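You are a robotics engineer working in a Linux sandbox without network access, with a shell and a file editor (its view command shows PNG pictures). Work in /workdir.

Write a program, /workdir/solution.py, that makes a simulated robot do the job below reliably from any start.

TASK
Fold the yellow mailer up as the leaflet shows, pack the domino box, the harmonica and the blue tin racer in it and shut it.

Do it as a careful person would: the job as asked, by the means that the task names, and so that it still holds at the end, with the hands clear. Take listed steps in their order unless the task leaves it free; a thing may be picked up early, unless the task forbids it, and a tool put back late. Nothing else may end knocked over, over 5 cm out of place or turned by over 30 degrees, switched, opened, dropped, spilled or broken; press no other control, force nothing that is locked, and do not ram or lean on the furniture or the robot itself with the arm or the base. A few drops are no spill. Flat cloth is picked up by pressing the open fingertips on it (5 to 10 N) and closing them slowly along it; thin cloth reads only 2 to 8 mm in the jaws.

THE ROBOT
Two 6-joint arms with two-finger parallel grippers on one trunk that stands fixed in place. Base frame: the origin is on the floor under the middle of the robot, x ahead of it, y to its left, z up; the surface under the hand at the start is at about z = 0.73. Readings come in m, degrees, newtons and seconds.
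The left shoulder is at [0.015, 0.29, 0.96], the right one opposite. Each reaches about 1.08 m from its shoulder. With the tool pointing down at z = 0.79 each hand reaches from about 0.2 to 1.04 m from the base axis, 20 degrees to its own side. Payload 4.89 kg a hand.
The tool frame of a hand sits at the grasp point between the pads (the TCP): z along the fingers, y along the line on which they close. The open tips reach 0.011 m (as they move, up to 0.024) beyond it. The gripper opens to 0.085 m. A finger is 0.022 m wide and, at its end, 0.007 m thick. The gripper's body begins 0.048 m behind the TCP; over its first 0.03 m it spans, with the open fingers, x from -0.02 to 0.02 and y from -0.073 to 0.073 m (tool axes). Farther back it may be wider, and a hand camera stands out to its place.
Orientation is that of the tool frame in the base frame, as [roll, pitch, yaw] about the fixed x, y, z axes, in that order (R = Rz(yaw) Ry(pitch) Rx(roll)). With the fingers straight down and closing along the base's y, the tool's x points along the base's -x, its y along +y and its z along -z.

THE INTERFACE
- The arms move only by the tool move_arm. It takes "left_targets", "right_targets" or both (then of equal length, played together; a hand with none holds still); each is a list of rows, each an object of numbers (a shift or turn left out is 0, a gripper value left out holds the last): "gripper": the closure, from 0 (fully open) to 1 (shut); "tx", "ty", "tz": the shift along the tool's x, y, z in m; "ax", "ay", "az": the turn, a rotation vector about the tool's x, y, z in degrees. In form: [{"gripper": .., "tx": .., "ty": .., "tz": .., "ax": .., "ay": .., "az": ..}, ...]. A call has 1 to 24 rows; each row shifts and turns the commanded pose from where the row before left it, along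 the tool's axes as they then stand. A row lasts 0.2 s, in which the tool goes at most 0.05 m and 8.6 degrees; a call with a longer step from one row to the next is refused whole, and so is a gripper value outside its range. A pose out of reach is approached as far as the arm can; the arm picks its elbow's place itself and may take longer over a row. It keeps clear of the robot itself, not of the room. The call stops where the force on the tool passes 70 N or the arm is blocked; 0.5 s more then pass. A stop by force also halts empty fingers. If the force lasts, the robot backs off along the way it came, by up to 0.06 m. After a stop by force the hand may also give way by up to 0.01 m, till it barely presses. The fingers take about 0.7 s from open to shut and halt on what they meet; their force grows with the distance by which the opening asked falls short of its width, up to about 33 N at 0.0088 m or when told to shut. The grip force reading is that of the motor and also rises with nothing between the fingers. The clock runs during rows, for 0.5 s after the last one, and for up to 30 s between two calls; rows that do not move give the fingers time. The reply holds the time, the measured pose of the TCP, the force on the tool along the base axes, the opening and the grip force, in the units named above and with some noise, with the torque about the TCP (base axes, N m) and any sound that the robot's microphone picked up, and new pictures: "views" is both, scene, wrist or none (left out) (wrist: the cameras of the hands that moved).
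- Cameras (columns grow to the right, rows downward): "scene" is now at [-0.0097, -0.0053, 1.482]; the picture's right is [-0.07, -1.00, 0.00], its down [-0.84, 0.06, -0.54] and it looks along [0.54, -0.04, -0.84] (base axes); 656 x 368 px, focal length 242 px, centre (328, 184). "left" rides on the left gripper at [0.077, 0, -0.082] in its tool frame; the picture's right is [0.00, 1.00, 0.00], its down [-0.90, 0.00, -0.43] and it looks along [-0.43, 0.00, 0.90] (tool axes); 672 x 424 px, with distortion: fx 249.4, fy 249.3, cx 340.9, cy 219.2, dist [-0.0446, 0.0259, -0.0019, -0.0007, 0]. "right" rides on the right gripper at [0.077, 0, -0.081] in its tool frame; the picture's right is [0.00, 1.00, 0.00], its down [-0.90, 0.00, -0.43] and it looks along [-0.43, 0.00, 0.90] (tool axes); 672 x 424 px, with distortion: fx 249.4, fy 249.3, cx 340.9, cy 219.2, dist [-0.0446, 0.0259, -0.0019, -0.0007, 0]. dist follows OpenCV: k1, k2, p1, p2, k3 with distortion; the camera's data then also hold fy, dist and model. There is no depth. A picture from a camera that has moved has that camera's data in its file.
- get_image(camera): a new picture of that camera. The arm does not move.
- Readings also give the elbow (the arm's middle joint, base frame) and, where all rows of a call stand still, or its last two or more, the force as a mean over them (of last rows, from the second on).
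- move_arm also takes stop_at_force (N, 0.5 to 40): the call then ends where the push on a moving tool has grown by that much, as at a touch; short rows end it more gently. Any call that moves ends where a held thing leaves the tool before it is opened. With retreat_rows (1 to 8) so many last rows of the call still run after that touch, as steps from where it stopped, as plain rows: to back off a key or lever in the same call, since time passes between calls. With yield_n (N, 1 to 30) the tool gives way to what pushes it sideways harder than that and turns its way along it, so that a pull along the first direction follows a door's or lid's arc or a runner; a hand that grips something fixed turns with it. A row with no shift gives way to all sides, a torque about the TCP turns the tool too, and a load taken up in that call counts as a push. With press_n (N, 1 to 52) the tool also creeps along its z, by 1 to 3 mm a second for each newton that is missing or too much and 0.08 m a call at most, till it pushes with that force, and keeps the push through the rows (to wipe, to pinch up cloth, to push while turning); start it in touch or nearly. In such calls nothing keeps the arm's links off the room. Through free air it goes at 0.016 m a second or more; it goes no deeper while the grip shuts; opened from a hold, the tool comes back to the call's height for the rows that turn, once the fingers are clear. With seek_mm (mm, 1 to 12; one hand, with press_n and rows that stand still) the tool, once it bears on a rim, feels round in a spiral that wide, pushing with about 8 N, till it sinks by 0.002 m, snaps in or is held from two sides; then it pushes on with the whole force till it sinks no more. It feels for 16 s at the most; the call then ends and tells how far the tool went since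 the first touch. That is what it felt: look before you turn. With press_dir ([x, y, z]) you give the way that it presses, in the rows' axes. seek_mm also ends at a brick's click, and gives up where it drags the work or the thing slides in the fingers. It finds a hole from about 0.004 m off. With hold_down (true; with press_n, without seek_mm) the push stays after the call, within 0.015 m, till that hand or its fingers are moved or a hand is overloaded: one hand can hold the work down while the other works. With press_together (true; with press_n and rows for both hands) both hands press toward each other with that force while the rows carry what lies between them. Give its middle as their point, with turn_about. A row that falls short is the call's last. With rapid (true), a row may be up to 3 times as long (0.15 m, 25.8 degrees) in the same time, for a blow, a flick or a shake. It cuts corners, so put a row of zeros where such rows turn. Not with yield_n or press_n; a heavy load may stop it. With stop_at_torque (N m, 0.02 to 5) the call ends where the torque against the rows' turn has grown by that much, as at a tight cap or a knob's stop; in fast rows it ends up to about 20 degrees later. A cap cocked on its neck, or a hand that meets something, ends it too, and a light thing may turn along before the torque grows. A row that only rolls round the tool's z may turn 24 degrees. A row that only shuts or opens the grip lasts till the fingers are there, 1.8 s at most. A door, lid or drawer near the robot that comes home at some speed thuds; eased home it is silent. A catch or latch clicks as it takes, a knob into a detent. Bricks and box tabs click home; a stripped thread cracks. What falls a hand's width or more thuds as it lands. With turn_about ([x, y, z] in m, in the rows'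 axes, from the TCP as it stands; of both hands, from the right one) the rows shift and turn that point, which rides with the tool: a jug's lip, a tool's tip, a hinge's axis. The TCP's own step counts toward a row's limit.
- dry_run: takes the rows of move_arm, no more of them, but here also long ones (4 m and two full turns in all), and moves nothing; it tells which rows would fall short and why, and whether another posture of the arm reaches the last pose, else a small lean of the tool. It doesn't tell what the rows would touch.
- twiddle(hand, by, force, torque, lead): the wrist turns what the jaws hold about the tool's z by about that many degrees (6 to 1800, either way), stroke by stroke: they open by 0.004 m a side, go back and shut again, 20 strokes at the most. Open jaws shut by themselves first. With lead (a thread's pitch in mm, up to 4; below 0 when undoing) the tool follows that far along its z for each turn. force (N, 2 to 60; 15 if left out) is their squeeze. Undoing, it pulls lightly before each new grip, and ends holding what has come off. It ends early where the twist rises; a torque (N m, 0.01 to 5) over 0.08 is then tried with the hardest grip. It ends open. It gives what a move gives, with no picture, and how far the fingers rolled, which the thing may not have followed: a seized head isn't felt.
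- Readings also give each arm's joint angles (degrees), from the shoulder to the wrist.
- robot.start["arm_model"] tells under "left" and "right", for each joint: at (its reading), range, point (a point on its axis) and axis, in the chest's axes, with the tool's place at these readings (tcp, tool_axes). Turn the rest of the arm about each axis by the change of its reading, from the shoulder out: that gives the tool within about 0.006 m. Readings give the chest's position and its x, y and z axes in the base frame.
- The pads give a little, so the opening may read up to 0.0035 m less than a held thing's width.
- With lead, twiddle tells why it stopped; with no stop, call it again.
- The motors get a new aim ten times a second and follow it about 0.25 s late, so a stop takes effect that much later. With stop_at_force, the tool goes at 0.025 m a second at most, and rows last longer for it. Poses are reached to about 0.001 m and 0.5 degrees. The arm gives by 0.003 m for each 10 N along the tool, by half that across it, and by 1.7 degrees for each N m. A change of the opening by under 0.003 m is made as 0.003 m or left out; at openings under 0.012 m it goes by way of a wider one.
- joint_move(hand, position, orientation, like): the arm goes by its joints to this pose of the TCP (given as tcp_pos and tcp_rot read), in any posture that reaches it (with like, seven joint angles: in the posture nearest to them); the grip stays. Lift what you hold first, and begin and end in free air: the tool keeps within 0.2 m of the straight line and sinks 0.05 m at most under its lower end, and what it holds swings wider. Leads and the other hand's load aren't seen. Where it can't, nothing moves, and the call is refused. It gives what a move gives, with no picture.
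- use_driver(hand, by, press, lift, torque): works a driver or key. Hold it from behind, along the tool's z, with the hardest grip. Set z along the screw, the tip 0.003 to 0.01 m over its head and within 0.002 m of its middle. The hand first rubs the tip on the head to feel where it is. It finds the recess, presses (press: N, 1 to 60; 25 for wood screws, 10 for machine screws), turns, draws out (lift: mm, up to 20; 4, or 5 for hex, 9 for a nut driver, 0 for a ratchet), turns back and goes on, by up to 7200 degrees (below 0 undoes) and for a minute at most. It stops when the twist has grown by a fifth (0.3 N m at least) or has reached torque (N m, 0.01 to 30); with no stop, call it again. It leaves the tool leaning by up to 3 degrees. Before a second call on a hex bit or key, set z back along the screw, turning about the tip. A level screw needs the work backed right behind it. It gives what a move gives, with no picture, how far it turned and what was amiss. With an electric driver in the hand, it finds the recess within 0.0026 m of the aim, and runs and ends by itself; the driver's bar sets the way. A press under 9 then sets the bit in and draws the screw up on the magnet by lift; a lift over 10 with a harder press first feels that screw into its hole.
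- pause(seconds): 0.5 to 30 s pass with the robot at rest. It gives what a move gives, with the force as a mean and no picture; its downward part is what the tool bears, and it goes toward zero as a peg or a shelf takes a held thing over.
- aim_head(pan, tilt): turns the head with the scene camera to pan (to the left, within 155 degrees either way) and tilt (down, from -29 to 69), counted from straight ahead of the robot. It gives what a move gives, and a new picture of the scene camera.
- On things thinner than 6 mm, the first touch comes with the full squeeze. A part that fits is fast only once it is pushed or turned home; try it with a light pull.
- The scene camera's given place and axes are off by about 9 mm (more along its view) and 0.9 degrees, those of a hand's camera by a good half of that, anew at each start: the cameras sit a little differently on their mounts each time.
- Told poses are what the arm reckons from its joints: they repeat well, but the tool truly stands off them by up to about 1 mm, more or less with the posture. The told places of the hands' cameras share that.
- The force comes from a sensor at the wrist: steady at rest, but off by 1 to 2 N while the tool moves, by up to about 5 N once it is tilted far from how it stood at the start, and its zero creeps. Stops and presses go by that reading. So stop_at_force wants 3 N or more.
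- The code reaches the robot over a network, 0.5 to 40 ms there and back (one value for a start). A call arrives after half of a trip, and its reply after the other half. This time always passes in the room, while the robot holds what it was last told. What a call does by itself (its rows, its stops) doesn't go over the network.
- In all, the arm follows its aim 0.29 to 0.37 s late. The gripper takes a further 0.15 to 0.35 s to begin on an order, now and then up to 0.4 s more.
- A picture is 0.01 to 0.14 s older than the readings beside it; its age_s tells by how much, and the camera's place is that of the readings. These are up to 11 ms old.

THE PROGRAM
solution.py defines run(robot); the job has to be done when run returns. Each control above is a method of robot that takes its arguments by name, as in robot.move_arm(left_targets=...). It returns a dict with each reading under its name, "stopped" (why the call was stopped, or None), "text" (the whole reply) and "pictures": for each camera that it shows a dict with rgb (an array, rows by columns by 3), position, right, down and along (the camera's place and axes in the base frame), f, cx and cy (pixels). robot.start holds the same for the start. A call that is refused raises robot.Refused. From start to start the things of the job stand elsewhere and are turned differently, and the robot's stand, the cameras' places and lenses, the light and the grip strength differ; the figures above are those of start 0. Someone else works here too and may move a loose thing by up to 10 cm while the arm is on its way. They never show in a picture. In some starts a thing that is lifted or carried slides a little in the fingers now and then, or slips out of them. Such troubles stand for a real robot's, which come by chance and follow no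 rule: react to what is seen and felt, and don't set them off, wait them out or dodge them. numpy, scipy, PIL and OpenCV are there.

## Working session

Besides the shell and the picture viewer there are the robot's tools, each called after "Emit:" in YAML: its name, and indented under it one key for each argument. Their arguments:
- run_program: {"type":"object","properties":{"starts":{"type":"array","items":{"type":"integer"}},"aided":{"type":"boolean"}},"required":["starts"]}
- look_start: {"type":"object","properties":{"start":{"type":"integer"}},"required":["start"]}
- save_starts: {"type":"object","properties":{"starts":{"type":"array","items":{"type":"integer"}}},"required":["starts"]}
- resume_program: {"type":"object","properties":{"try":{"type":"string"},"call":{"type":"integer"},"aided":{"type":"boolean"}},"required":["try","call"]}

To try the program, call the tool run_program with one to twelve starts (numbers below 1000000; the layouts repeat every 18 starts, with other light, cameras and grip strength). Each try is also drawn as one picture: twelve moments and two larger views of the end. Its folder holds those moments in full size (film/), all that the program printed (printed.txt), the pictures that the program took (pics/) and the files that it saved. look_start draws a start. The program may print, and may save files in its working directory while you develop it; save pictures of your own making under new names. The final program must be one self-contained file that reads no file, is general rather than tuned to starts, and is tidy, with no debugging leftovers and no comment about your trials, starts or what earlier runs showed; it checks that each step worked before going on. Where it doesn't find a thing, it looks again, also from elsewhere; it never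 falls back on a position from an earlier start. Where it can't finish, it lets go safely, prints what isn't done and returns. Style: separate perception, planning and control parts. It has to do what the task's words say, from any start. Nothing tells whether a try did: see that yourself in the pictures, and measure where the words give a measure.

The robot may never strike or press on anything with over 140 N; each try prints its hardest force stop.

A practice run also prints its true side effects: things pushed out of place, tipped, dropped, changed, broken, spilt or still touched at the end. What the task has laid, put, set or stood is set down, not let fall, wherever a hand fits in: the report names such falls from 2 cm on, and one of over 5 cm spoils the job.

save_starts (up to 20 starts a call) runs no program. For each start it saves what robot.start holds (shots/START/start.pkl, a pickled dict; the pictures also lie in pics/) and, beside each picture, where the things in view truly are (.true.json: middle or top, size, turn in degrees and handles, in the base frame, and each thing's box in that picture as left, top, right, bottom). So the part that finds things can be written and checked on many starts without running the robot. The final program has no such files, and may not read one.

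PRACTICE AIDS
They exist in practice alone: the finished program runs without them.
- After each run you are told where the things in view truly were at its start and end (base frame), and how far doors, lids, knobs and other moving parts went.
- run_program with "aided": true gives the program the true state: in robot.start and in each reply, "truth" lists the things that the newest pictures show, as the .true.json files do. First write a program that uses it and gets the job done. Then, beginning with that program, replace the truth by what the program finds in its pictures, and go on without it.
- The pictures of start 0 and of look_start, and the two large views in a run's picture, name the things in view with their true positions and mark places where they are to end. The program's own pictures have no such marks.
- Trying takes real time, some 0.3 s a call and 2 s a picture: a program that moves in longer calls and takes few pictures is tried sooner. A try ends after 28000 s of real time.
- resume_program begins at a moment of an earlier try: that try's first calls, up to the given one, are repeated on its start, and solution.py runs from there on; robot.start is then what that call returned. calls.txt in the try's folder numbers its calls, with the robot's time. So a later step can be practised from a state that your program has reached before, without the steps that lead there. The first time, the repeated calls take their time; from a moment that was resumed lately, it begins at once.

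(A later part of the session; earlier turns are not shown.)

```bash
cd /workdir; ls; ls src tmp | head -100; wc -l src/*.py; cat mk.sh res.sh lg.sh
```

```text
__pycache__
last.sh
lg.sh
lib0.py
lib1.py
log.txt
mk.sh
pics
res.sh
runs
shots
solution.py
src
src_v1
start0
tmp
src:
a_base.py
b_model.py
c_see.py
c_things.py
d_plan.py
e_control.py
f_moves.py
g_job.py
y_dev.old
y_dev.py
z_run.py

tmp:
a.png
arms.py
arms2.py
audit.py
b.png
c.png
col.py
e1.py
e2.py
e3.py
e4.py
ed.py
feas.py
geo.py
lay.py
lay2.py
lay3.py
log.txt
mont.py
off.py
ortho.py
sheet0.png
sheet1.png
t1.py
t10.py
t11.py
t12.py
t13.py
t14.py
t15.py
t2.py
t3.py
t4.py
t5.py
t6.py
t7.py
t8.py
t9.py
   90 src/a_base.py
   77 src/b_model.py
  209 src/c_see.py
   93 src/c_things.py
  294 src/d_plan.py
  156 src/e_control.py
  302 src/f_moves.py
  359 src/g_job.py
   81 src/y_dev.py
    4 src/z_run.py
 1665 total
#!/bin/bash
# usage: mk.sh < run-function
cd /workdir; cat src/[a-y]_*.py - > solution.py; python3 -m py_compile solution.py
#!/bin/bash
# usage: res.sh RUN CALL FIRST LAST   (stdin: optional def f(j))
cd /workdir; H=$(python3 - <<P
import pickle,zlib
print(zlib.compress(open('runs/$1/state%03d.pkl'%int('$2'),'rb').read(),9).hex())
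P
)
{ echo f=None; cat; echo; echo "run=dev($3,$4,($2,'$H'),f)"; } | ./mk.sh
#!/bin/bash
# usage: lg.sh RUN [regex of extra lines]
grep -E "^(==|FAILED|=- .*(see|err \[ *-?([3-9]|[0-9]{2})))|>> .*(limit|blocked|thud|crack)${2:+|$2}" /workdir/runs/$1/log.txt | cut -c1-${W:-170}
```

```bash
cd /workdir; cat src/a_base.py src/b_model.py
```

```text
"""Folds a roll-end mailer, packs three things in it and shuts it.

Lengths are in mm and angles in degrees. The mailer's frame has its origin on the table under the middle of the
box's floor, U to the right, V toward the lid and W up. A hand's pose is that of the tip of its shut fingers.
"""
import re
from collections import namedtuple
from contextlib import suppress
from functools import partial

import cv2
import numpy as np
from scipy.ndimage import map_coordinates
from scipy.optimize import least_squares
from scipy.spatial.transform import Rotation

U, V, W = np.eye(3)
HANDS = {-1: 'left', 1: 'right'}
TABLE = 730.0
TIP = 24.0


class Failed(Exception):
    """A step did not come off."""


class OutOfReach(Failed):
    """An arm could not take a pose."""


# ---------------------------------------------------------------- geometry

def sind(a):
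    return np.sin(np.radians(a))


def cosd(a):
    return np.cos(np.radians(a))


def vec(*values):
    return np.array(values, float)


def unit(v):
    return np.asarray(v, float) / np.linalg.norm(v)


def turn(axis, angle):
    return Rotation.from_rotvec(np.asarray(axis, float) * angle, degrees=True).as_matrix()


def turn_between(a, b):
    """The rotation vector, in the axes of a, that takes orientation a to b."""
    return Rotation.from_matrix(a.T @ b).as_rotvec(degrees=True)


def bearing(v):
    return np.degrees(np.arctan2(v[1], v[0]))


def wrap(angle, period=360):
    return (angle + period / 2) % period - period / 2


def lean(tilt, toward, camera):
    """A hand that points down, its body tilted to the bearing toward and its camera at the bearing camera."""
    x = vec(cosd(camera), sind(camera), 0)
    return turn([-sind(toward), cosd(toward), 0], tilt) @ np.column_stack([x, np.cross(-W, x), -W])


class Frame:
    """An upright frame on the table."""

    def __init__(self, x, y, yaw, z=TABLE):
        self.origin, self.yaw, self.axes = vec(x, y, z), yaw, turn(W, yaw)

    def to_base(self, p):
        return np.asarray(p, float) @ self.axes.T + self.origin

    def from_base(self, p):
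        return (np.asarray(p, float) - self.origin) @ self.axes

    def gap(self, other):
        """How far apart two frames put a point 10 cm from the origin, at the most."""
        return np.linalg.norm(self.origin - other.origin) + 100 * abs(sind(self.yaw - other.yaw))

    def moved(self, du, dv, dyaw=0.0, dw=0.0):
        x, y, z = self.to_base([du, dv, dw])
        return Frame(x, y, self.yaw + dyaw, z)


# ---------------------------------------------------------------- the mailer

MAT, CARD = -0.3, 2.5
HINGE = vec(0, 61.5, 66)
LID = 119.7


def mirrored(half):
    return [*half, *[(-u, v) for u, v in half[::-1]]]


def cut_panels():
    """Each panel of the blank by name: its parent, the way from its crease to its edge, the crease's place, its outline."""
    panels = {
        'floor': (None, V, 0, mirrored([(103.2, -61.5), (103.2, 61.5)])),
        'front': ('floor', -V, 61.5, mirrored([(101, -61.5), (101, -126.3), (11, -126.3), (8, -119.3), (3, -116.7)])),
        'back': ('floor', V, 61.5, mirrored([(101, 61.5), (101, 126.3)])),
        'lid': ('back', V, 126.3, mirrored([(92, 126.3), (92, 246)])),
        'flap': ('lid', V, 246, mirrored([(88, 246), (88, 282), (86.3, 290.4), (81.6, 297.6), (74.4, 302.3), (66, 304)]))}
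    for side in (-1, 1):
        def add(name, parent, crease, outline):
            panels[name] = (parent, U * side, crease, [(u * side, v) for u, v in outline])

        for end, wall in ((-1, 'front'), (1, 'back')):
            outline = [(100, 64.5), (158.5, 64.5), (158.5, 107.3), (135, 121.2), (100, 124)]
            add(('ear', side, end), wall, 100, [(u, v * end) for u, v in outline])
        add(('outer', side), 'floor', 103.2, [(103.2, -63), (168.2, -63), (168.2, 63), (103.2, 63)])
        add(('top', side), ('outer', side), 168.2, [(168.2, -58.5), (175.3, -58.5), (175.3, 58.5), (168.2, 58.5)])
        half = [(175.3, 58.5), (239, 56), (239, 46), (241.6, 44), (241.6, 23), (238.8, 21)]
        add(('inner', side), ('top', side), 175.3, [*half, *[(u, -v) for u, v in half[::-1]]])
        add(('wing', side), 'lid', 92, [(92, 128), (102, 130), (120, 141), (134, 156), (148, 178), (148, 219), (92, 239)])
    return panels


PANELS = cut_panels()


def placements(angles):
    """The rotation and shift that take each panel from the flat blank to where the creases' angles put it."""
    placed = {None: (np.eye(3), W * (MAT + CARD / 2))}
    for name, (parent, out, crease, _) in PANELS.items():
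        (R, shift), fold = placed[parent], turn(np.cross(out, W), angles.get(name, 0))
        placed[name] = R @ fold, shift + R @ (out - fold @ out) * crease
    return placed


def spread(outline):
    """Points along a panel's outline with the outward normals there, and points all over the panel."""
    corners, points, normals = np.array(outline, np.float32), [], []
    winding = np.sign(cv2.contourArea(corners, True))
    for a, b in zip(corners, np.roll(corners, -1, 0)):
        count = max(1, int(np.linalg.norm(b - a) / 5))
        points += [(*(a + (b - a) * (k + 0.5) / count), 0) for k in range(count)]
        normals += [np.cross(unit([*(b - a), 0]), W) * winding] * count
    grid = [(u, v, 0) for u in range(-240, 241, 20) for v in range(-110, 301, 20)
            if cv2.pointPolygonTest(corners, (u, v), True) > 5]
    return np.array(points), np.array(normals), np.array(grid, float).reshape(-1, 3)


SPREADS = {name: spread(panel[3]) for name, panel in PANELS.items()}


class Shape:
    """The mailer with its creases at given angles, in its own frame."""

    def __init__(self, angles):
        self.angles, edge, outward, faces, inside, self.slabs = angles, [], [], [], [], []
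        for name, (R, shift) in list(placements(angles).items())[1:]:
            points, normals, grid = SPREADS[name]
            edge.append(points @ R.T + shift)
            outward.append(normals @ R.T)
            faces.append(np.tile(R[:, 2], (len(points), 1)))
            inside.append(grid @ R.T + shift)
            self.slabs.append(np.array(PANELS[name][3]) @ R[:, :2].T + shift)
        self.edge, self.outward, self.faces, self.inside = map(np.vstack, (edge, outward, faces, inside))
```

```bash
cd /workdir; cat src/c_see.py
```

```text
# ---------------------------------------------------------------- perception: the mailer and the table

MOUNT_ERRORS = {'scene': (9, 9, 14, 1, 1, 1), 'left': (5, 5, 8, 0.6, 0.6, 0.6), 'right': (5, 5, 8, 0.6, 0.6, 0.6)}
ASTRAY = 25


def sample(image, pixels):
    """An image's values at pixels, and 0 outside it."""
    flat = np.nan_to_num(pixels, nan=-9).reshape(-1, 2)
    return map_coordinates(image, flat.T[::-1], order=1).reshape(pixels.shape[:-1])


class View:
    """A picture with the camera that took it. The mount is the camera's error: a shift and a turn in its own axes."""

    def __init__(self, camera, picture, mount):
        self.camera, self.mount, self.rgb = camera, mount, picture['rgb'].astype(np.float32)
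        self.position = 1000 * np.array(picture['position'])
        self.axes = np.array([picture[axis] for axis in ('right', 'down', 'along')])
        self.focal, self.centre = vec(picture['f'], picture.get('fy', picture['f'])), vec(picture['cx'], picture['cy'])
        self.distortion = picture.get('dist', np.zeros(5))
        red, green, blue = cv2.GaussianBlur(self.rgb, (0, 0), 0.7).transpose(2, 0, 1)
        self.warmth = red - blue
        self.yellow = np.clip((self.warmth / (red + green + blue + 20) - 0.2) / 0.07, 0, 1) * (green > 0.55 * red)
        self.green = ((green - red) / (red + green + blue + 20) > 0.045) & (green > blue)

    def project(self, points, mount=None):
        """The pixels that show points of the base frame."""
        mount = self.mount if mount is None else mount
        x, y, z = np.moveaxis(((points - self.position) @ self.axes.T - mount[:3]) @ turn(mount[3:], 1), -1, 0)
        z = np.maximum(z, 0.35 * np.hypot(x, y) + 1e-6)
        x, y = x / z, y / z
        (k1, k2, p1, p2, k3), r = self.distortion, x * x + y * y
        radial = 1 + r * (k1 + r * (k2 + r * k3))
        bent = x * radial + 2 * p1 * x * y + p2 * (r + 2 * x * x), y * radial + p1 * (r + 2 * y * y) + 2 * p2 * x * y
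        return np.stack(bent, -1) * self.focal + self.centre

    def shows(self, pixels, margin=4):
        return ((pixels >= margin) & (pixels < vec(*self.yellow.shape[::-1]) - margin)).all(-1)

    def cover(self, frame, shape):
        """The pixels that the mailer covers."""
        mask = np.zeros(self.yellow.shape, np.uint8)
        for slab in shape.slabs:
            cv2.fillPoly(mask, [np.int32(self.project(frame.to_base(slab)) * 16)], 1, shift=4)
        return mask

    def silhouette(self, frame, shape):
        """The edge points that stand against the background: their numbers, their faces, pixels and normals."""
        eye = frame.from_base(self.position) - shape.edge
        across = np.cross(eye, np.cross(shape.faces, shape.outward))
        across /= np.linalg.norm(across, axis=1, keepdims=True)
        across *= np.sign((across * shape.outward).sum(1, keepdims=True))
        face = np.sign((across * shape.faces).sum(1, keepdims=True)) * CARD / 2
        points = shape.edge + face * shape.faces
        pixels = self.project(frame.to_base(points))
        along = self.project(frame.to_base(points + np.cross(shape.faces, shape.outward))) - pixels
        normals = along[:, ::-1] * (1, -1) / (np.linalg.norm(along, axis=1, keepdims=True) + 1e-9)
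        normals *= np.sign(((self.project(frame.to_base(points + across)) - pixels) * normals).sum(1, keepdims=True))
        mask = self.cover(frame, shape).astype(np.float32)
        free = sample(mask, pixels[:, None] + normals[:, None] * vec(2, 4, 6)[:, None]).max(1) < 0.1
        numbers = np.flatnonzero(free & self.shows(pixels, 8))
        return numbers, face[numbers], pixels[numbers], normals[numbers]

    def edges(self, pixels, normals, reach):
        """How far along their normals yellow card ends, nearest to pixels; nan where it does not."""
        steps = np.arange(-reach - 4, reach + 4.1, 0.5)
        line = pixels[:, None] + normals[:, None] * steps[:, None]
        yellow, warmth = sample(self.yellow, line), sample(self.warmth, line)
        ends = (yellow[:, 2:-14] + yellow[:, 4:-12] > 1.4) & (yellow[:, 12:-4] + yellow[:, 14:-2] < 0.6)
        ends &= (yellow[:, 7:-9] >= 0.5) & (yellow[:, 8:-8] < 0.5) & self.shows(line[:, 8:-8])
        at = np.where(ends, np.abs(steps[8:-8]), 99).argmin(1)[:, None] + np.arange(2, 14)
        fall = np.maximum(-np.diff(np.take_along_axis(warmth, at, 1)), 0) ** 2 + 1e-6
        return np.where(ends.any(1), (fall * (steps[at][:, 1:] - 0.25)).sum(1) / fall.sum(1), np.nan)


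def search(views, frame, shape, radius, swing):
    """The frame within a radius and a swing of the given one in which the shape best covers what is yellow."""
    shifts = np.arange(-radius, radius + 1, radius / 11)
    grid = np.stack(np.meshgrid(shifts, shifts, 0), -1).reshape(-1, 1, 3)
    yaws = np.arange(-swing, swing + 0.1, min(swing / 4, 7.5))
    scores = np.zeros((len(yaws), len(grid)))
    for view in views:
        numbers = view.silhouette(frame, shape)[0][::3]
        ring = shape.edge[numbers] + 14 * shape.outward[numbers]
        points = np.vstack([shape.inside[::2], ring])
        weights = np.r_[np.ones(len(points) - len(ring)), -np.ones(len(ring))]
        for score, yaw in zip(scores, yaws):
            pixels = view.project(frame.to_base(points @ turn(W, yaw).T + grid))
            score += sample(view.yellow, pixels) @ weights
    best_yaw, best = np.unravel_index(scores.argmax(), scores.shape)
    return frame.moved(*grid[best, 0, :2], yaws[best_yaw])


def fit(views, frame, angles, creases=(), cameras=(), reaches=(12, 6, 3, 3)):
    """Fits the mailer's frame, the angles of some creases and the mounts of some cameras to the edges in the views.

    Returns the frame, the angles and the share of the silhouette that lies on an edge. The mounts change in place.
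    """
    mounts = {view.camera: view.mount for view in views}
    spreads = np.r_[30, 30, 10, [8] * len(creases), np.ravel([MOUNT_ERRORS[camera] for camera in cameras])]
    limits = np.r_[[np.inf] * 3, [16] * len(creases), [np.inf] * 6 * len(cameras)]

    def unpack(x):
        found = {**angles, **{name: angles.get(name, 0) + change for name, change in zip(creases, x[3:])}}
        return frame.moved(*x[:3]), found, {**mounts, **dict(zip(cameras, x[3 + len(creases):].reshape(-1, 6)))}

    def errors(x):
        place, found, mount = unpack(x)
        form = Shape(found) if creases else shape
        misses = [((view.project(place.to_base(form.edge[numbers] + face * form.faces[numbers]), mount[view.camera])
                    - pixels) * normals).sum(1) for view, numbers, face, pixels, normals in matches]
        return np.concatenate([*misses, x / spreads])

    x = np.r_[np.zeros(3 + len(creases)), np.ravel([mounts[camera] for camera in cameras])]
    for reach in reaches:
        place, found, _ = unpack(x)
        shape, matches, expected = Shape(found), [], 0
        for view in views:
            numbers, face, pixels, normals = view.silhouette(place, shape)
            offsets = view.edges(pixels, normals, reach)
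            seen = np.isfinite(offsets)
            matches.append((view, numbers[seen], face[seen], (pixels + normals * offsets[:, None])[seen], normals[seen]))
            expected += len(numbers)
        result = least_squares(errors, x, bounds=(-limits, limits), loss='cauchy', f_scale=reach / 4, x_scale=spreads, max_nfev=15)
        x = result.x
        for camera in cameras:
            mounts[camera][:] = unpack(x)[2][camera]
    return *unpack(x)[:2], (np.abs(result.fun[:-len(x)]) < 1.5).sum() / max(expected, 1)


def misfit(views, frame, angles):
    """The areas, in cm2, in which the views show the mat where the mailer should be, and yellow where it should not."""
    shape, areas = Shape(angles), np.zeros(2)
    for view in views:
        cover, scale = view.cover(frame, shape), np.linalg.norm(view.position - frame.origin) / view.focal[0] / 10
        areas += scale ** 2 * vec((view.green & cv2.erode(cover, None)).sum(), view.yellow[cv2.dilate(cover, None) == 0].sum())
    return areas


def recognise(views, frame, angles, states, creases):
    """Tells in which of some states the mailer is, the first being the likeliest, and fits its frame and some creases."""
    def likeliest(place):
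        costs = [misfit(views, place, {**angles, **state}).sum() + 4 * (state is not states[0]) for state in states]
        return fit(views, place, {**angles, **states[np.argmin(costs)]}, creases)[:2]

    found = [likeliest(frame)]
    if misfit(views, *found[0])[0] > ASTRAY:
        for guess in ({**angles, **states[0]}, angles):
            shape = Shape(guess)
            found.append(likeliest(search(views, search(views, frame, shape, 130, 45), shape, 22, 8)))
    best = min(found, key=lambda candidate: misfit(views, *candidate).sum())
    if misfit(views, *best)[0] > 4 * ASTRAY:
        raise Failed('the mailer does not look as it should')
    return best


def table_map(view, image, level=0.0):
    """An image of a view as seen from above, with a pixel for each 4 mm of the table, and those pixels' places."""
    places = np.stack(np.meshgrid(np.arange(100, 1200, 4.0), np.arange(-800, 800, 4.0), TABLE + level, indexing='ij'), -1)[:, :, 0]
    pixels = view.project(places).astype(np.float32)
    return cv2.remap(image.astype(np.float32), pixels, None, cv2.INTER_LINEAR), places


def find_blank(view):
    """The frame of the flat blank, or None."""
    yellow, places = table_map(view, view.yellow)
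    count, labels, stats, _ = cv2.connectedComponentsWithStats(cv2.erode(np.uint8(yellow > 0.5), np.ones((3, 3))))
    if count < 2:
        return None
    x, y, _ = places[labels == 1 + stats[1:, cv2.CC_STAT_AREA].argmax()].mean(0)
    flat = Shape({})
    frame = search([view], search([view], Frame(x, y, -90), flat, 110, 180), flat, 22, 8)
    frame, _, share = fit([view], frame, {}, reaches=(5, 3))
    return frame if share > 0.3 else None


class Eyes:
    """Takes pictures, and keeps what is known of how the cameras sit."""

    def __init__(self, robot):
        self.robot, self.mounts = robot, {camera: np.zeros(6) for camera in MOUNT_ERRORS}

    def look(self, *cameras):
        return [View(camera, self.robot.get_image(camera=camera)['pictures'][camera], self.mounts[camera])
                for camera in cameras or self.mounts]


class Room:
    """Where the mat is and what else stands on it, as distances over the table."""

    def __init__(self, view, frame):
        green, places = table_map(view, view.green)
        blank = table_map(view, view.cover(frame, Shape({})))[0] > 0.5
        green = cv2.morphologyEx(np.uint8(green > 0.5), cv2.MORPH_CLOSE, np.ones((3, 3)))
        free = cv2.morphologyEx(green, cv2.MORPH_OPEN, np.ones((4, 4))) | cv2.dilate(np.uint8(blank), np.ones((7, 7)))
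        labels = cv2.connectedComponents(free)[1]
        corners = cv2.findNonZero(green * (labels == np.median(labels[blank])))
        if corners is None:
            raise Failed('the mat under the mailer is not to be seen')
        mat = cv2.fillConvexPoly(np.zeros_like(green), cv2.convexHull(corners), 1)
        taken = cv2.morphologyEx(cv2.erode(mat, np.ones((5, 5))) * (1 - free), cv2.MORPH_OPEN, np.ones((4, 4)))
        self.corner = places[0, 0]
        self.support, self.space = (4 * cv2.distanceTransform(mask, cv2.DIST_L2, 5) for mask in (mat, 1 - taken))

    def at(self, distances, points):
        return sample(distances, (points - self.corner)[..., 1::-1] / 4)
```

```bash
cd /workdir; cat src/c_things.py src/d_plan.py
```

```text
# ---------------------------------------------------------------- perception: the things to pack

BLUE, PALE, RED, DARK = range(4)

# A thing has a length, a width, a width where it is gripped, a place along U in the box and a lane that it has to stay
# in there, a height at which its marks are seen, and marks. A mark is a patch (its offset across, length, width) that
# has more of a feature than what lies on each side of it, by about the contrast given. Bare metal has a dark end,
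# which tells it from white paper.
Thing = namedtuple('Thing', 'name length width grip slot lane top marks metal')
THINGS = (Thing('harmonica', 102, 28, 28, -56, (-88, -36), 17, [(PALE, 0, 100, 26, 0.13)], True),
          Thing('racer', 85, 36, 24, 56, (32, 88), 14, [(BLUE, 0, 81, 23, 0.6)], False),
          Thing('domino box', 96, 50, 50, -2, (-88, 88), 20, [(PALE, -10.5, 38, 19, 0.16), (RED, 12, 78, 11, 0.025)], False))
BOARD = 8.0


def features(rgb):
    red, green, blue = rgb.transpose(2, 0, 1)
    total = red + green + blue + 12
    return (np.clip(((blue - red) / total - 0.05) / 0.1, 0, 1), -np.sqrt(np.ptp(rgb, axis=2) / total + 0.01),
            np.clip((red - green) / total, 0, 1), -np.log(total))


def square(count, step):
    span = np.arange(-count, count + 1) * step
    return np.stack(np.meshgrid(span, span, 0, indexing='ij'), -1)[:, :, 0]


def likeness(images, thing, yaw, step):
    """For each place, how well all sides of a thing's marks stand out if it lies there at a yaw: up to about 1."""
    def patch(u, v, length, width):
        inside = np.clip(0.5 - np.maximum(abs(along - u) - length / 2, abs(across - v) - width / 2) / step, 0, 1)
        return np.float32(inside / inside.sum())

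    def contrast(feature, usual, inner, outer):
        return np.tanh(cv2.matchTemplate(images[feature], patch(*inner) - patch(*outer), cv2.TM_CCORR) / usual)

    along, across, _ = np.moveaxis(square(int(62 / step), step) @ turn(W, yaw), -1, 0)
    sides, shade = [], [1]
    for feature, v, length, width, usual in thing.marks:
        for end in (-1, 1):
            half, tip = end * length / 4, end * length / 2
            sides += [contrast(feature, usual, (half, v, length / 2, width), (half, v + flank, length / 2, 6))
                      for flank in (-width / 2 - 4, width / 2 + 4)]
            sides.append(contrast(feature, usual, (tip - 8 * end, v, 16, width), (tip + 4 * end, v, 6, width)))
    if thing.metal:
        shade = [np.maximum(*[contrast(DARK, 0.4, (tip, 0, 9, thing.width), (tip, flank, 9, 6)) for flank in (-21, 21)])
                 for tip in (-46, 46)]
    return (np.min(sides, 0) + np.mean(sides, 0)) / 2 - 0.6 * np.clip(0.3 - np.max(shade, 0), 0, 0.5)


def spot(view, thing, centre, radius, step, yaws, allowed=None):
    """The best match of a thing that lies at the centre's height within a radius of it: its frame and its score."""
    rim = int(62 / step)
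    places = centre + square(int(radius / step) + rim, step)
    pixels = view.project(places + W * thing.top).astype(np.float32)
    images = features(cv2.remap(view.rgb, pixels, None, cv2.INTER_LINEAR, borderMode=cv2.BORDER_REPLICATE))
    places, pixels = places[rim:-rim, rim:-rim], pixels[rim:-rim, rim:-rim]
    scores = np.array([likeness(images, thing, yaw, step) for yaw in yaws])
    scores *= view.shows(pixels, 10) & (True if allowed is None else allowed(places))
    best, *at = np.unravel_index(scores.argmax(), scores.shape)
    x, y, z = places[tuple(at)]
    return Frame(x, y, yaws[best], z), scores.max()


def find_thing(view, thing, centre, radius, allowed=None):
    """The frame of a thing within a radius of a centre, or None."""
    coarse = spot(view, thing, centre, radius, 4 if radius > 150 else 3, np.arange(0, 360, 10), allowed)[0]
    place, score = spot(view, thing, coarse.origin, 7, 1, coarse.yaw + np.arange(-8, 8.1, 2))
    return place if score > 0.42 else None


def place_by_end(view, thing, place, way):
    """A thing's frame from where yellow card begins beyond the end that points a way; metal mirrors the lid at the other."""
    along, steps = place.axes[:, 0] * np.sign(place.axes[:, 0] @ way), np.arange(-20, 21)
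    beyond = sample(view.yellow, view.project(place.origin + W * thing.top + along * (thing.length / 2 + steps[:, None]))) > 0.5
    if along @ way < 0.7 or beyond[0] or not beyond.any():
        return place
    x, y, z = place.origin + along * (steps[beyond.argmax()] - 1.5)
    return Frame(x, y, place.yaw, z)


def corners(thing, place, margin=0.0):
    return place.to_base([((thing.length / 2 + margin) * u, (thing.width / 2 + margin) * v, 0) for u in (-1, 1) for v in (-1, 1)])


def ground(view, thing, place):
    """A thing's frame at the height of what it lies on, which is the mat if it is green all round and else the board."""
    green = sample(np.float32(view.green), view.project(corners(thing, place, 5))).mean()
    top, height = place.origin + W * thing.top, TABLE + (0 if green > 0.4 else BOARD)
    x, y, _ = top + (view.position - top) * (height + thing.top - top[2]) / (view.position - top)[2]
    return Frame(x, y, place.yaw, height)


# ---------------------------------------------------------------- planning: poses of the hands
# Each is given for the right hand at work and the left one holding; Hand mirrors them for the other way round.

UPRIGHT = lean(0, 0, -90)
PARK = vec(185, 40, 185), UPRIGHT
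OTHER_PARK = vec(-185, 40, 185), UPRIGHT
ASIDE = vec(-260, 10, 185), UPRIGHT


def stand_out(R, direction):
    """How far the shut tip stands out from its middle in a direction."""
    return 11 * abs(R[:, 0] @ direction) + 7.5 * abs(R[:, 1] @ direction)


def shortening(opening):
    """How far the finger tips draw back from the shut tip as they open."""
    return 57.2 - np.sqrt(57.5 ** 2 - (opening / 2 - 5.5) ** 2)


def pressing(u, v, R, level=MAT + CARD):
    return vec(u, v, level + stand_out(R, W)), R


def backed(pose, distance):
    return pose[0] - pose[1][:, 2] * distance, *pose[1:]


def shifted(pose, shift):
    return pose[0] + shift, *pose[1:]


HOLD_BEHIND = pressing(30, 45, lean(35, 115, 160))
HOLD_LID = pressing(0, 175, lean(35, -120, -120))
HOLD_SIDE = pressing(-158, -15, lean(40, 180, -90))
HOLD_UNDER_LID = pressing(-62, -33, lean(14, 180, -90))
HOLD_FLOOR = pressing(-25, -8, lean(22, 180, 180))
HOLD_RIM = vec(-106.5, -25, 65), lean(38, 180, 180)
TOW_FLAT = vec(0, 0, MAT + CARD - shortening(85)), UPRIGHT
TOW_WALL = vec(45, -61.5, 42), lean(0, 0, 0)

Flap = namedtuple('Flap', 'crease out length tool force top')
FRONT_FLAP = Flap(vec(30, -61.5, 0), -V, 65, UPRIGHT, 23, 80)
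TUCK_FLAP = Flap(vec(0, 246, 0), V, 58, UPRIGHT, 23, 84)
SIDE_FLAP = Flap(vec(172.5, 0, 0), U, 66.8, lean(0, 0, 0), 15, 88)


def prying(flap, angle=0.0, depth=0.0):
    """The side of the tip against the edge of a flap, which stands at an angle."""
    radius = flap.length - depth
    return (flap.crease + flap.out * (stand_out(flap.tool, flap.out) + radius * cosd(angle))
            + W * (MAT - 0.7 + radius * sind(angle)), flap.tool)


def behind_front(angle):
    """The tip against the outside of the front wall."""
    return vec(30, -72.5 - 55 * cosd(angle) - 1.25 * sind(angle), 1.25 + 55 * sind(angle) - 1.25 * cosd(angle)), UPRIGHT


def swinging_lid(angle):
    """The tuck flap pinched, with the back wall and the lid in one line at an angle."""
    flap = np.clip(angle - 10, 90, 108)
    return (vec(0, 61.5 + 184.5 * cosd(angle) + 31.5 * cosd(flap), 1 + 184.5 * sind(angle) + 31.5 * sind(flap)),
            lean(flap - 90, -90, 0))


def behind_back(angle):
    """The tip against the outside of the back wall, from under the lid."""
    R, face = lean(45, 62, 35), vec(0, sind(angle), -cosd(angle))
    return vec(-45, 61.5 + 52 * cosd(angle), 1.25 + 52 * sind(angle)) + face * (CARD / 2 + stand_out(R, face)), R


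BESIDE_LID = vec(215, 150, 60), behind_back(0)[1]
UNDER_LID = vec(-20, 150, 45), behind_back(0)[1]


def behind_ear(end, angle, radius=43):
    """The tip against the outside of the ear at the front (end -1) or at the back (1)."""
    R = lean(48, 14 if end < 0 else 0, -90)
    along, face = vec(cosd(angle), -end * sind(angle), 0), vec(sind(angle), end * cosd(angle), 0)
    return vec(100, 64 * end, 13) + along * radius + face * (CARD / 2 + stand_out(R, face)), R


def beside_ear(end):
    return vec(195, 120 * end, 55), behind_ear(end, 0)[1]


def over_wall(u, w, opening=62):
    """The jaws open along U, with the tip of the pad that is nearer to the box's middle at a point."""
    return vec(u + opening / 2, 0, w - shortening(opening)), UPRIGHT, opening


def along_inner(outer, inner):
    """A point near the edge of the inner wall, for the angles at which the outer and the inner wall stand."""
    return 103.2 + 72 * cosd(outer) + 50 * cosd(inner), 1 + 72 * sind(outer) + 50 * sind(inner)


def behind_inner(outer, inner):
    u, w = along_inner(outer, inner)
    return over_wall(u + 7.8 + 1.25 * sind(inner), w)


ON_WALL = vec(100, -25, 17), lean(28, 90, -90)


def lid_axes(angle):
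    """The directions along the lid and out of its inner face, for its angle from lying back flat."""
    return vec(0, cosd(angle), sind(angle)), vec(0, -sind(angle), cosd(angle))


def on_wing(lid, angle):
    """The wing pinched at its outer edge."""
    along, inward = lid_axes(lid)
    out = U * cosd(angle) + inward * sind(angle)
    x, z = out * sind(28) - along * cosd(28), -out * cosd(28) - along * sind(28)
    return HINGE + U * 92 + along * 66 + out * 28, np.column_stack([x, np.cross(z, x), z])


def on_tuck(lid, angle):
    """The tuck flap pinched at its edge."""
    return HINGE + lid_axes(lid)[0] * LID + lid_axes(lid + angle)[0] * 31 + U * 20, lean(lid + angle - 90, -90, 0)


def on_lid(lid, back):
    """A point on the outside of the lid, some way back from the tuck flap's crease."""
    along, inward = lid_axes(lid)
    return HINGE + along * (LID - back) - inward * CARD / 2 + U * 20


def astride(rear, tilt, opening):
    """The jaws open along V, with the tip of the rear pad at a point."""
    R = lean(tilt, -90, 0)
    return rear - vec(0, cosd(tilt), sind(tilt)) * opening / 2 + R[:, 2] * shortening(opening), R, opening


def behind_lid(angle):
    """The open jaws astride the tuck flap, with one finger just behind the lid."""
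    return astride(on_lid(angle - 7, 8), -40, 85)


OVER_TUCK = vec(0, 16, 68)


def on_corner(lid, flap, down, opening=50):
    """One finger tip on the lid and the other on the tuck flap, some way down from its crease."""
    along, inward = lid_axes(lid + flap)
    front = HINGE + lid_axes(lid)[0] * LID + along * down - inward * CARD / 2 + U * 20
    gap = front - on_lid(lid, 0)
    ahead = gap @ lid_axes(lid)[0]
    rear = on_lid(lid, np.sqrt(opening ** 2 - gap @ gap + ahead ** 2) - ahead)
    _, across, up = rear - front
    return astride(rear, np.degrees(np.arctan2(up, across)), opening)


GATE = vec(225, -10, 115)
OVER_BOX = vec(0, 45, 150), UPRIGHT


def in_box(p):
    return (abs(p[..., :2]) < (100, 62)).all(-1)


def gripping(p, direction, width):
    """The jaws round a thing that lies at a point along a direction. In the box they lean away from the nearer wall."""
    across = vec(-sind(direction), cosd(direction), 0)
    room = abs(across) @ (95, 60, 0) - abs(across @ p)
    tilt = np.clip(np.degrees(np.arctan((width / 2 + 40 - room) / 59)), 0, 25) if in_box(p) else 0
    R = lean(tilt, bearing(-across * np.sign(across @ p)), direction)
    return p + W * width / 2 * sind(tilt) - R[:, 2] * (6 - shortening(width)), R


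def stowing(thing):
    return gripping(vec(thing.slot, 3, MAT + CARD), -90, thing.grip)


def is_stowed(thing, outline):
    """Whether a thing's corners are in its lane and clear of where the wings and the tuck flap come down."""
    u, v, _ = outline.T
    return u.min() > thing.lane[0] and u.max() < thing.lane[1] and v.min() > -56.5 and v.max() < 65


# ---------------------------------------------------------------- planning: where the mailer has to lie

SHOULDER, WRIST = vec(60, 420, 960), 266

# A stage lists the sides from which it may be worked, the extreme poses of the working hand, the poses of the holding
# one, the mailer's outline, further spots that have to be free, and spots that have to lie on the mat.
Stage = namedtuple('Stage', 'sides work hold outline spots bases')
BOX = [(u, v) for u in (-106, 0, 106) for v in (-64, 0, 64)]
CROSS = [(u, v) for u in (-240, 240) for v in (-58, 0, 58)] + [(u, v) for u in (-160, 160) for v in (-110, 110)]
FLAT = CROSS + [(u, v) for u in (-148, 148) for v in (180, 220)] + [(u, 302) for u in (-80, 0, 80)]
BEHIND = [(-100, 200), (100, 200)]
STAGES = {
    'front': Stage((1, -1), [prying(FRONT_FLAP, depth=-20), behind_front(157)], [HOLD_BEHIND], FLAT, [], []),
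    'swing': Stage((-1, 1), [prying(TUCK_FLAP, depth=-8), shifted(prying(TUCK_FLAP, depth=-8), W * 90), swinging_lid(138)],
                   [HOLD_LID, HOLD_SIDE], FLAT, [(-20, 334), (20, 334)], [(0, 325), (-160, -15)]),
    'back': Stage((-1, 1), [UNDER_LID, behind_back(160), BESIDE_LID], [HOLD_UNDER_LID],
                  CROSS, [(0, 290), (150, 280), (280, 260)], []),
    **{('ears', side): Stage((side,), [beside_ear(-1), beside_ear(1), behind_ear(-1, 155), behind_ear(1, -30, 80)],
                             [HOLD_FLOOR], CROSS, BEHIND + [(255, -110), (255, 0), (255, 125)], [])
       for side in (1, -1)},
    **{('wall', side): Stage((side,), [prying(SIDE_FLAP, depth=-8), shifted(ON_WALL, -W * 20)],
                             [HOLD_FLOOR], CROSS, BEHIND + [(270, 0)], [])
       for side in (-1, 1)},
    'pack': Stage((1,), [OVER_BOX, *map(stowing, THINGS)], [], BOX, BEHIND, []),
    **{('wing', side): Stage((side,), [backed(on_wing(45, 28), 65), on_wing(50, 55), on_wing(55, 90), on_wing(65, 150)],
                             [HOLD_RIM], BOX, BEHIND, [])
       for side in (1, -1)},
    'lid': Stage((-1, 1), [backed(on_tuck(50, 28), 60), on_tuck(40, 104), shifted(behind_lid(47), OVER_TUCK)[:2],
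                           on_corner(158, 110, 34)[:2]], [HOLD_RIM], BOX, BEHIND, [])}


def in_reach(arm, points, tools, margin=0.0):
    """Whether the left (-1) or right (1) arm can take poses of the base frame with its elbow and wrist at ease."""
    mirror = vec(1, -arm, 1)
    x, z = tools[..., 0] * mirror, tools[..., 2] * mirror
    wrist = points * mirror - WRIST * z - SHOULDER
    away = np.hypot(wrist[..., 0], wrist[..., 1])
    heading = np.arctan2(wrist[..., 1], wrist[..., 0]) + np.arcsin(np.minimum(133 / away, 1))
    axis = np.stack([np.sin(heading), -np.cos(heading), 0 * heading], -1)
    link = np.cross(axis, z)
    bend = np.linalg.norm(link, axis=-1)
    link = link / bend[..., None]
    span = np.linalg.norm(wrist - 133 * axis - 100 * link, axis=-1)
    return ((span > 178 + margin) & (span < 806 - margin) & (away > 170 + margin) & (wrist[..., 0] > 20 + margin)
            & (bend > 0.3) & ((x * link).sum(-1) < cosd(8 + margin / 2)))


def easier_arm(pose, *frames):
    """The arm that takes a pose, mirrored to its own side, with more to spare in all frames."""
    def ease(arm):
        p, R = pose[0] * (arm, 1, 1), pose[1] * vec(arm, 1, 1)[:, None]
        return sum(in_reach(arm, frame.to_base(p), frame.axes @ R, margin) for frame in frames for margin in (0, 20, 40, 60))

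    return max(HANDS, key=ease)


class Places:
    """The frames to which the mailer might be slid, nearest first."""

    def __init__(self, frame, room):
        shifts = np.arange(-240, 241, 12.0)
        moves = np.stack(np.meshgrid(shifts, shifts, np.arange(-50, 51, 5.0)), -1).reshape(-1, 3)
        self.frame, self.room = frame, room
        self.moves = moves[np.argsort(self.cost(moves), kind='stable')]

    @staticmethod
    def cost(moves):
        return np.linalg.norm(moves * (1, 1, 2.5), axis=-1)

    def frames(self, moves):
        return (self.frame.to_base(moves * (1, 1, 0)),
                Rotation.from_rotvec(W * (self.frame.yaw + moves[:, 2:]), degrees=True).as_matrix())

    def least(self, distances, moves, points):
        origins, axes = self.frames(moves)
        return np.min([self.room.at(distances, origins + axes @ vec(u, v, 0)) for u, v in points], 0)

    def reached(self, moves, arm, side, poses, margin):
        origins, axes = self.frames(moves)
        mirror = vec(side, 1, 1)
        return np.all([in_reach(arm, origins + axes @ (p * mirror), axes @ (R * mirror[:, None]), margin)
                       for p, R in poses], 0)

    def suit(self, moves, stage, side, margin):
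        """Which moves leave the mailer where a stage can be worked from a side."""
        spots, bases = ([(u * side, v) for u, v in points] for points in (stage.spots, stage.bases))
        return ((self.least(self.room.space, moves, stage.outline + spots) > 8 + margin)
                & (self.least(self.room.support, moves, BOX + bases) > 4 + margin / 2)
                & self.reached(moves, side, side, stage.work + [PARK], margin)
                & self.reached(moves, -side, side, [*stage.hold, *[backed(pose, 110) for pose in stage.hold], OTHER_PARK], margin))

    def side_for(self, stage, margin):
        """The side from which a stage can be worked as the mailer lies, or None."""
        return next((side for side in stage.sides if self.suit(self.moves[:1], stage, side, margin)[0]), None)

    def best(self, stages, least):
        """The shortest move that suits the first stage and as many of those after it as can be; or None."""
        outline = stages[0].outline
        clear = min(self.least(self.room.space, self.moves[:1], outline)[0], 6) - 1
        moves = self.moves[self.least(self.room.support, self.moves, BOX) > 4]
        for part in (0.25, 0.5, 0.75):
            moves = moves[self.least(self.room.space, moves * part, outline) > clear]
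        for margin in (least + 10, least + 4):
            choice, best = moves, None
            for stage in stages:
                choice = choice[np.any([self.suit(choice, stage, side, margin) for side in stage.sides], 0)]
                if not len(choice) or best is not None and self.cost(choice[0]) > self.cost(best) + 40:
                    break
                best = choice[0]
            if best is not None:
                return best
        return None
```

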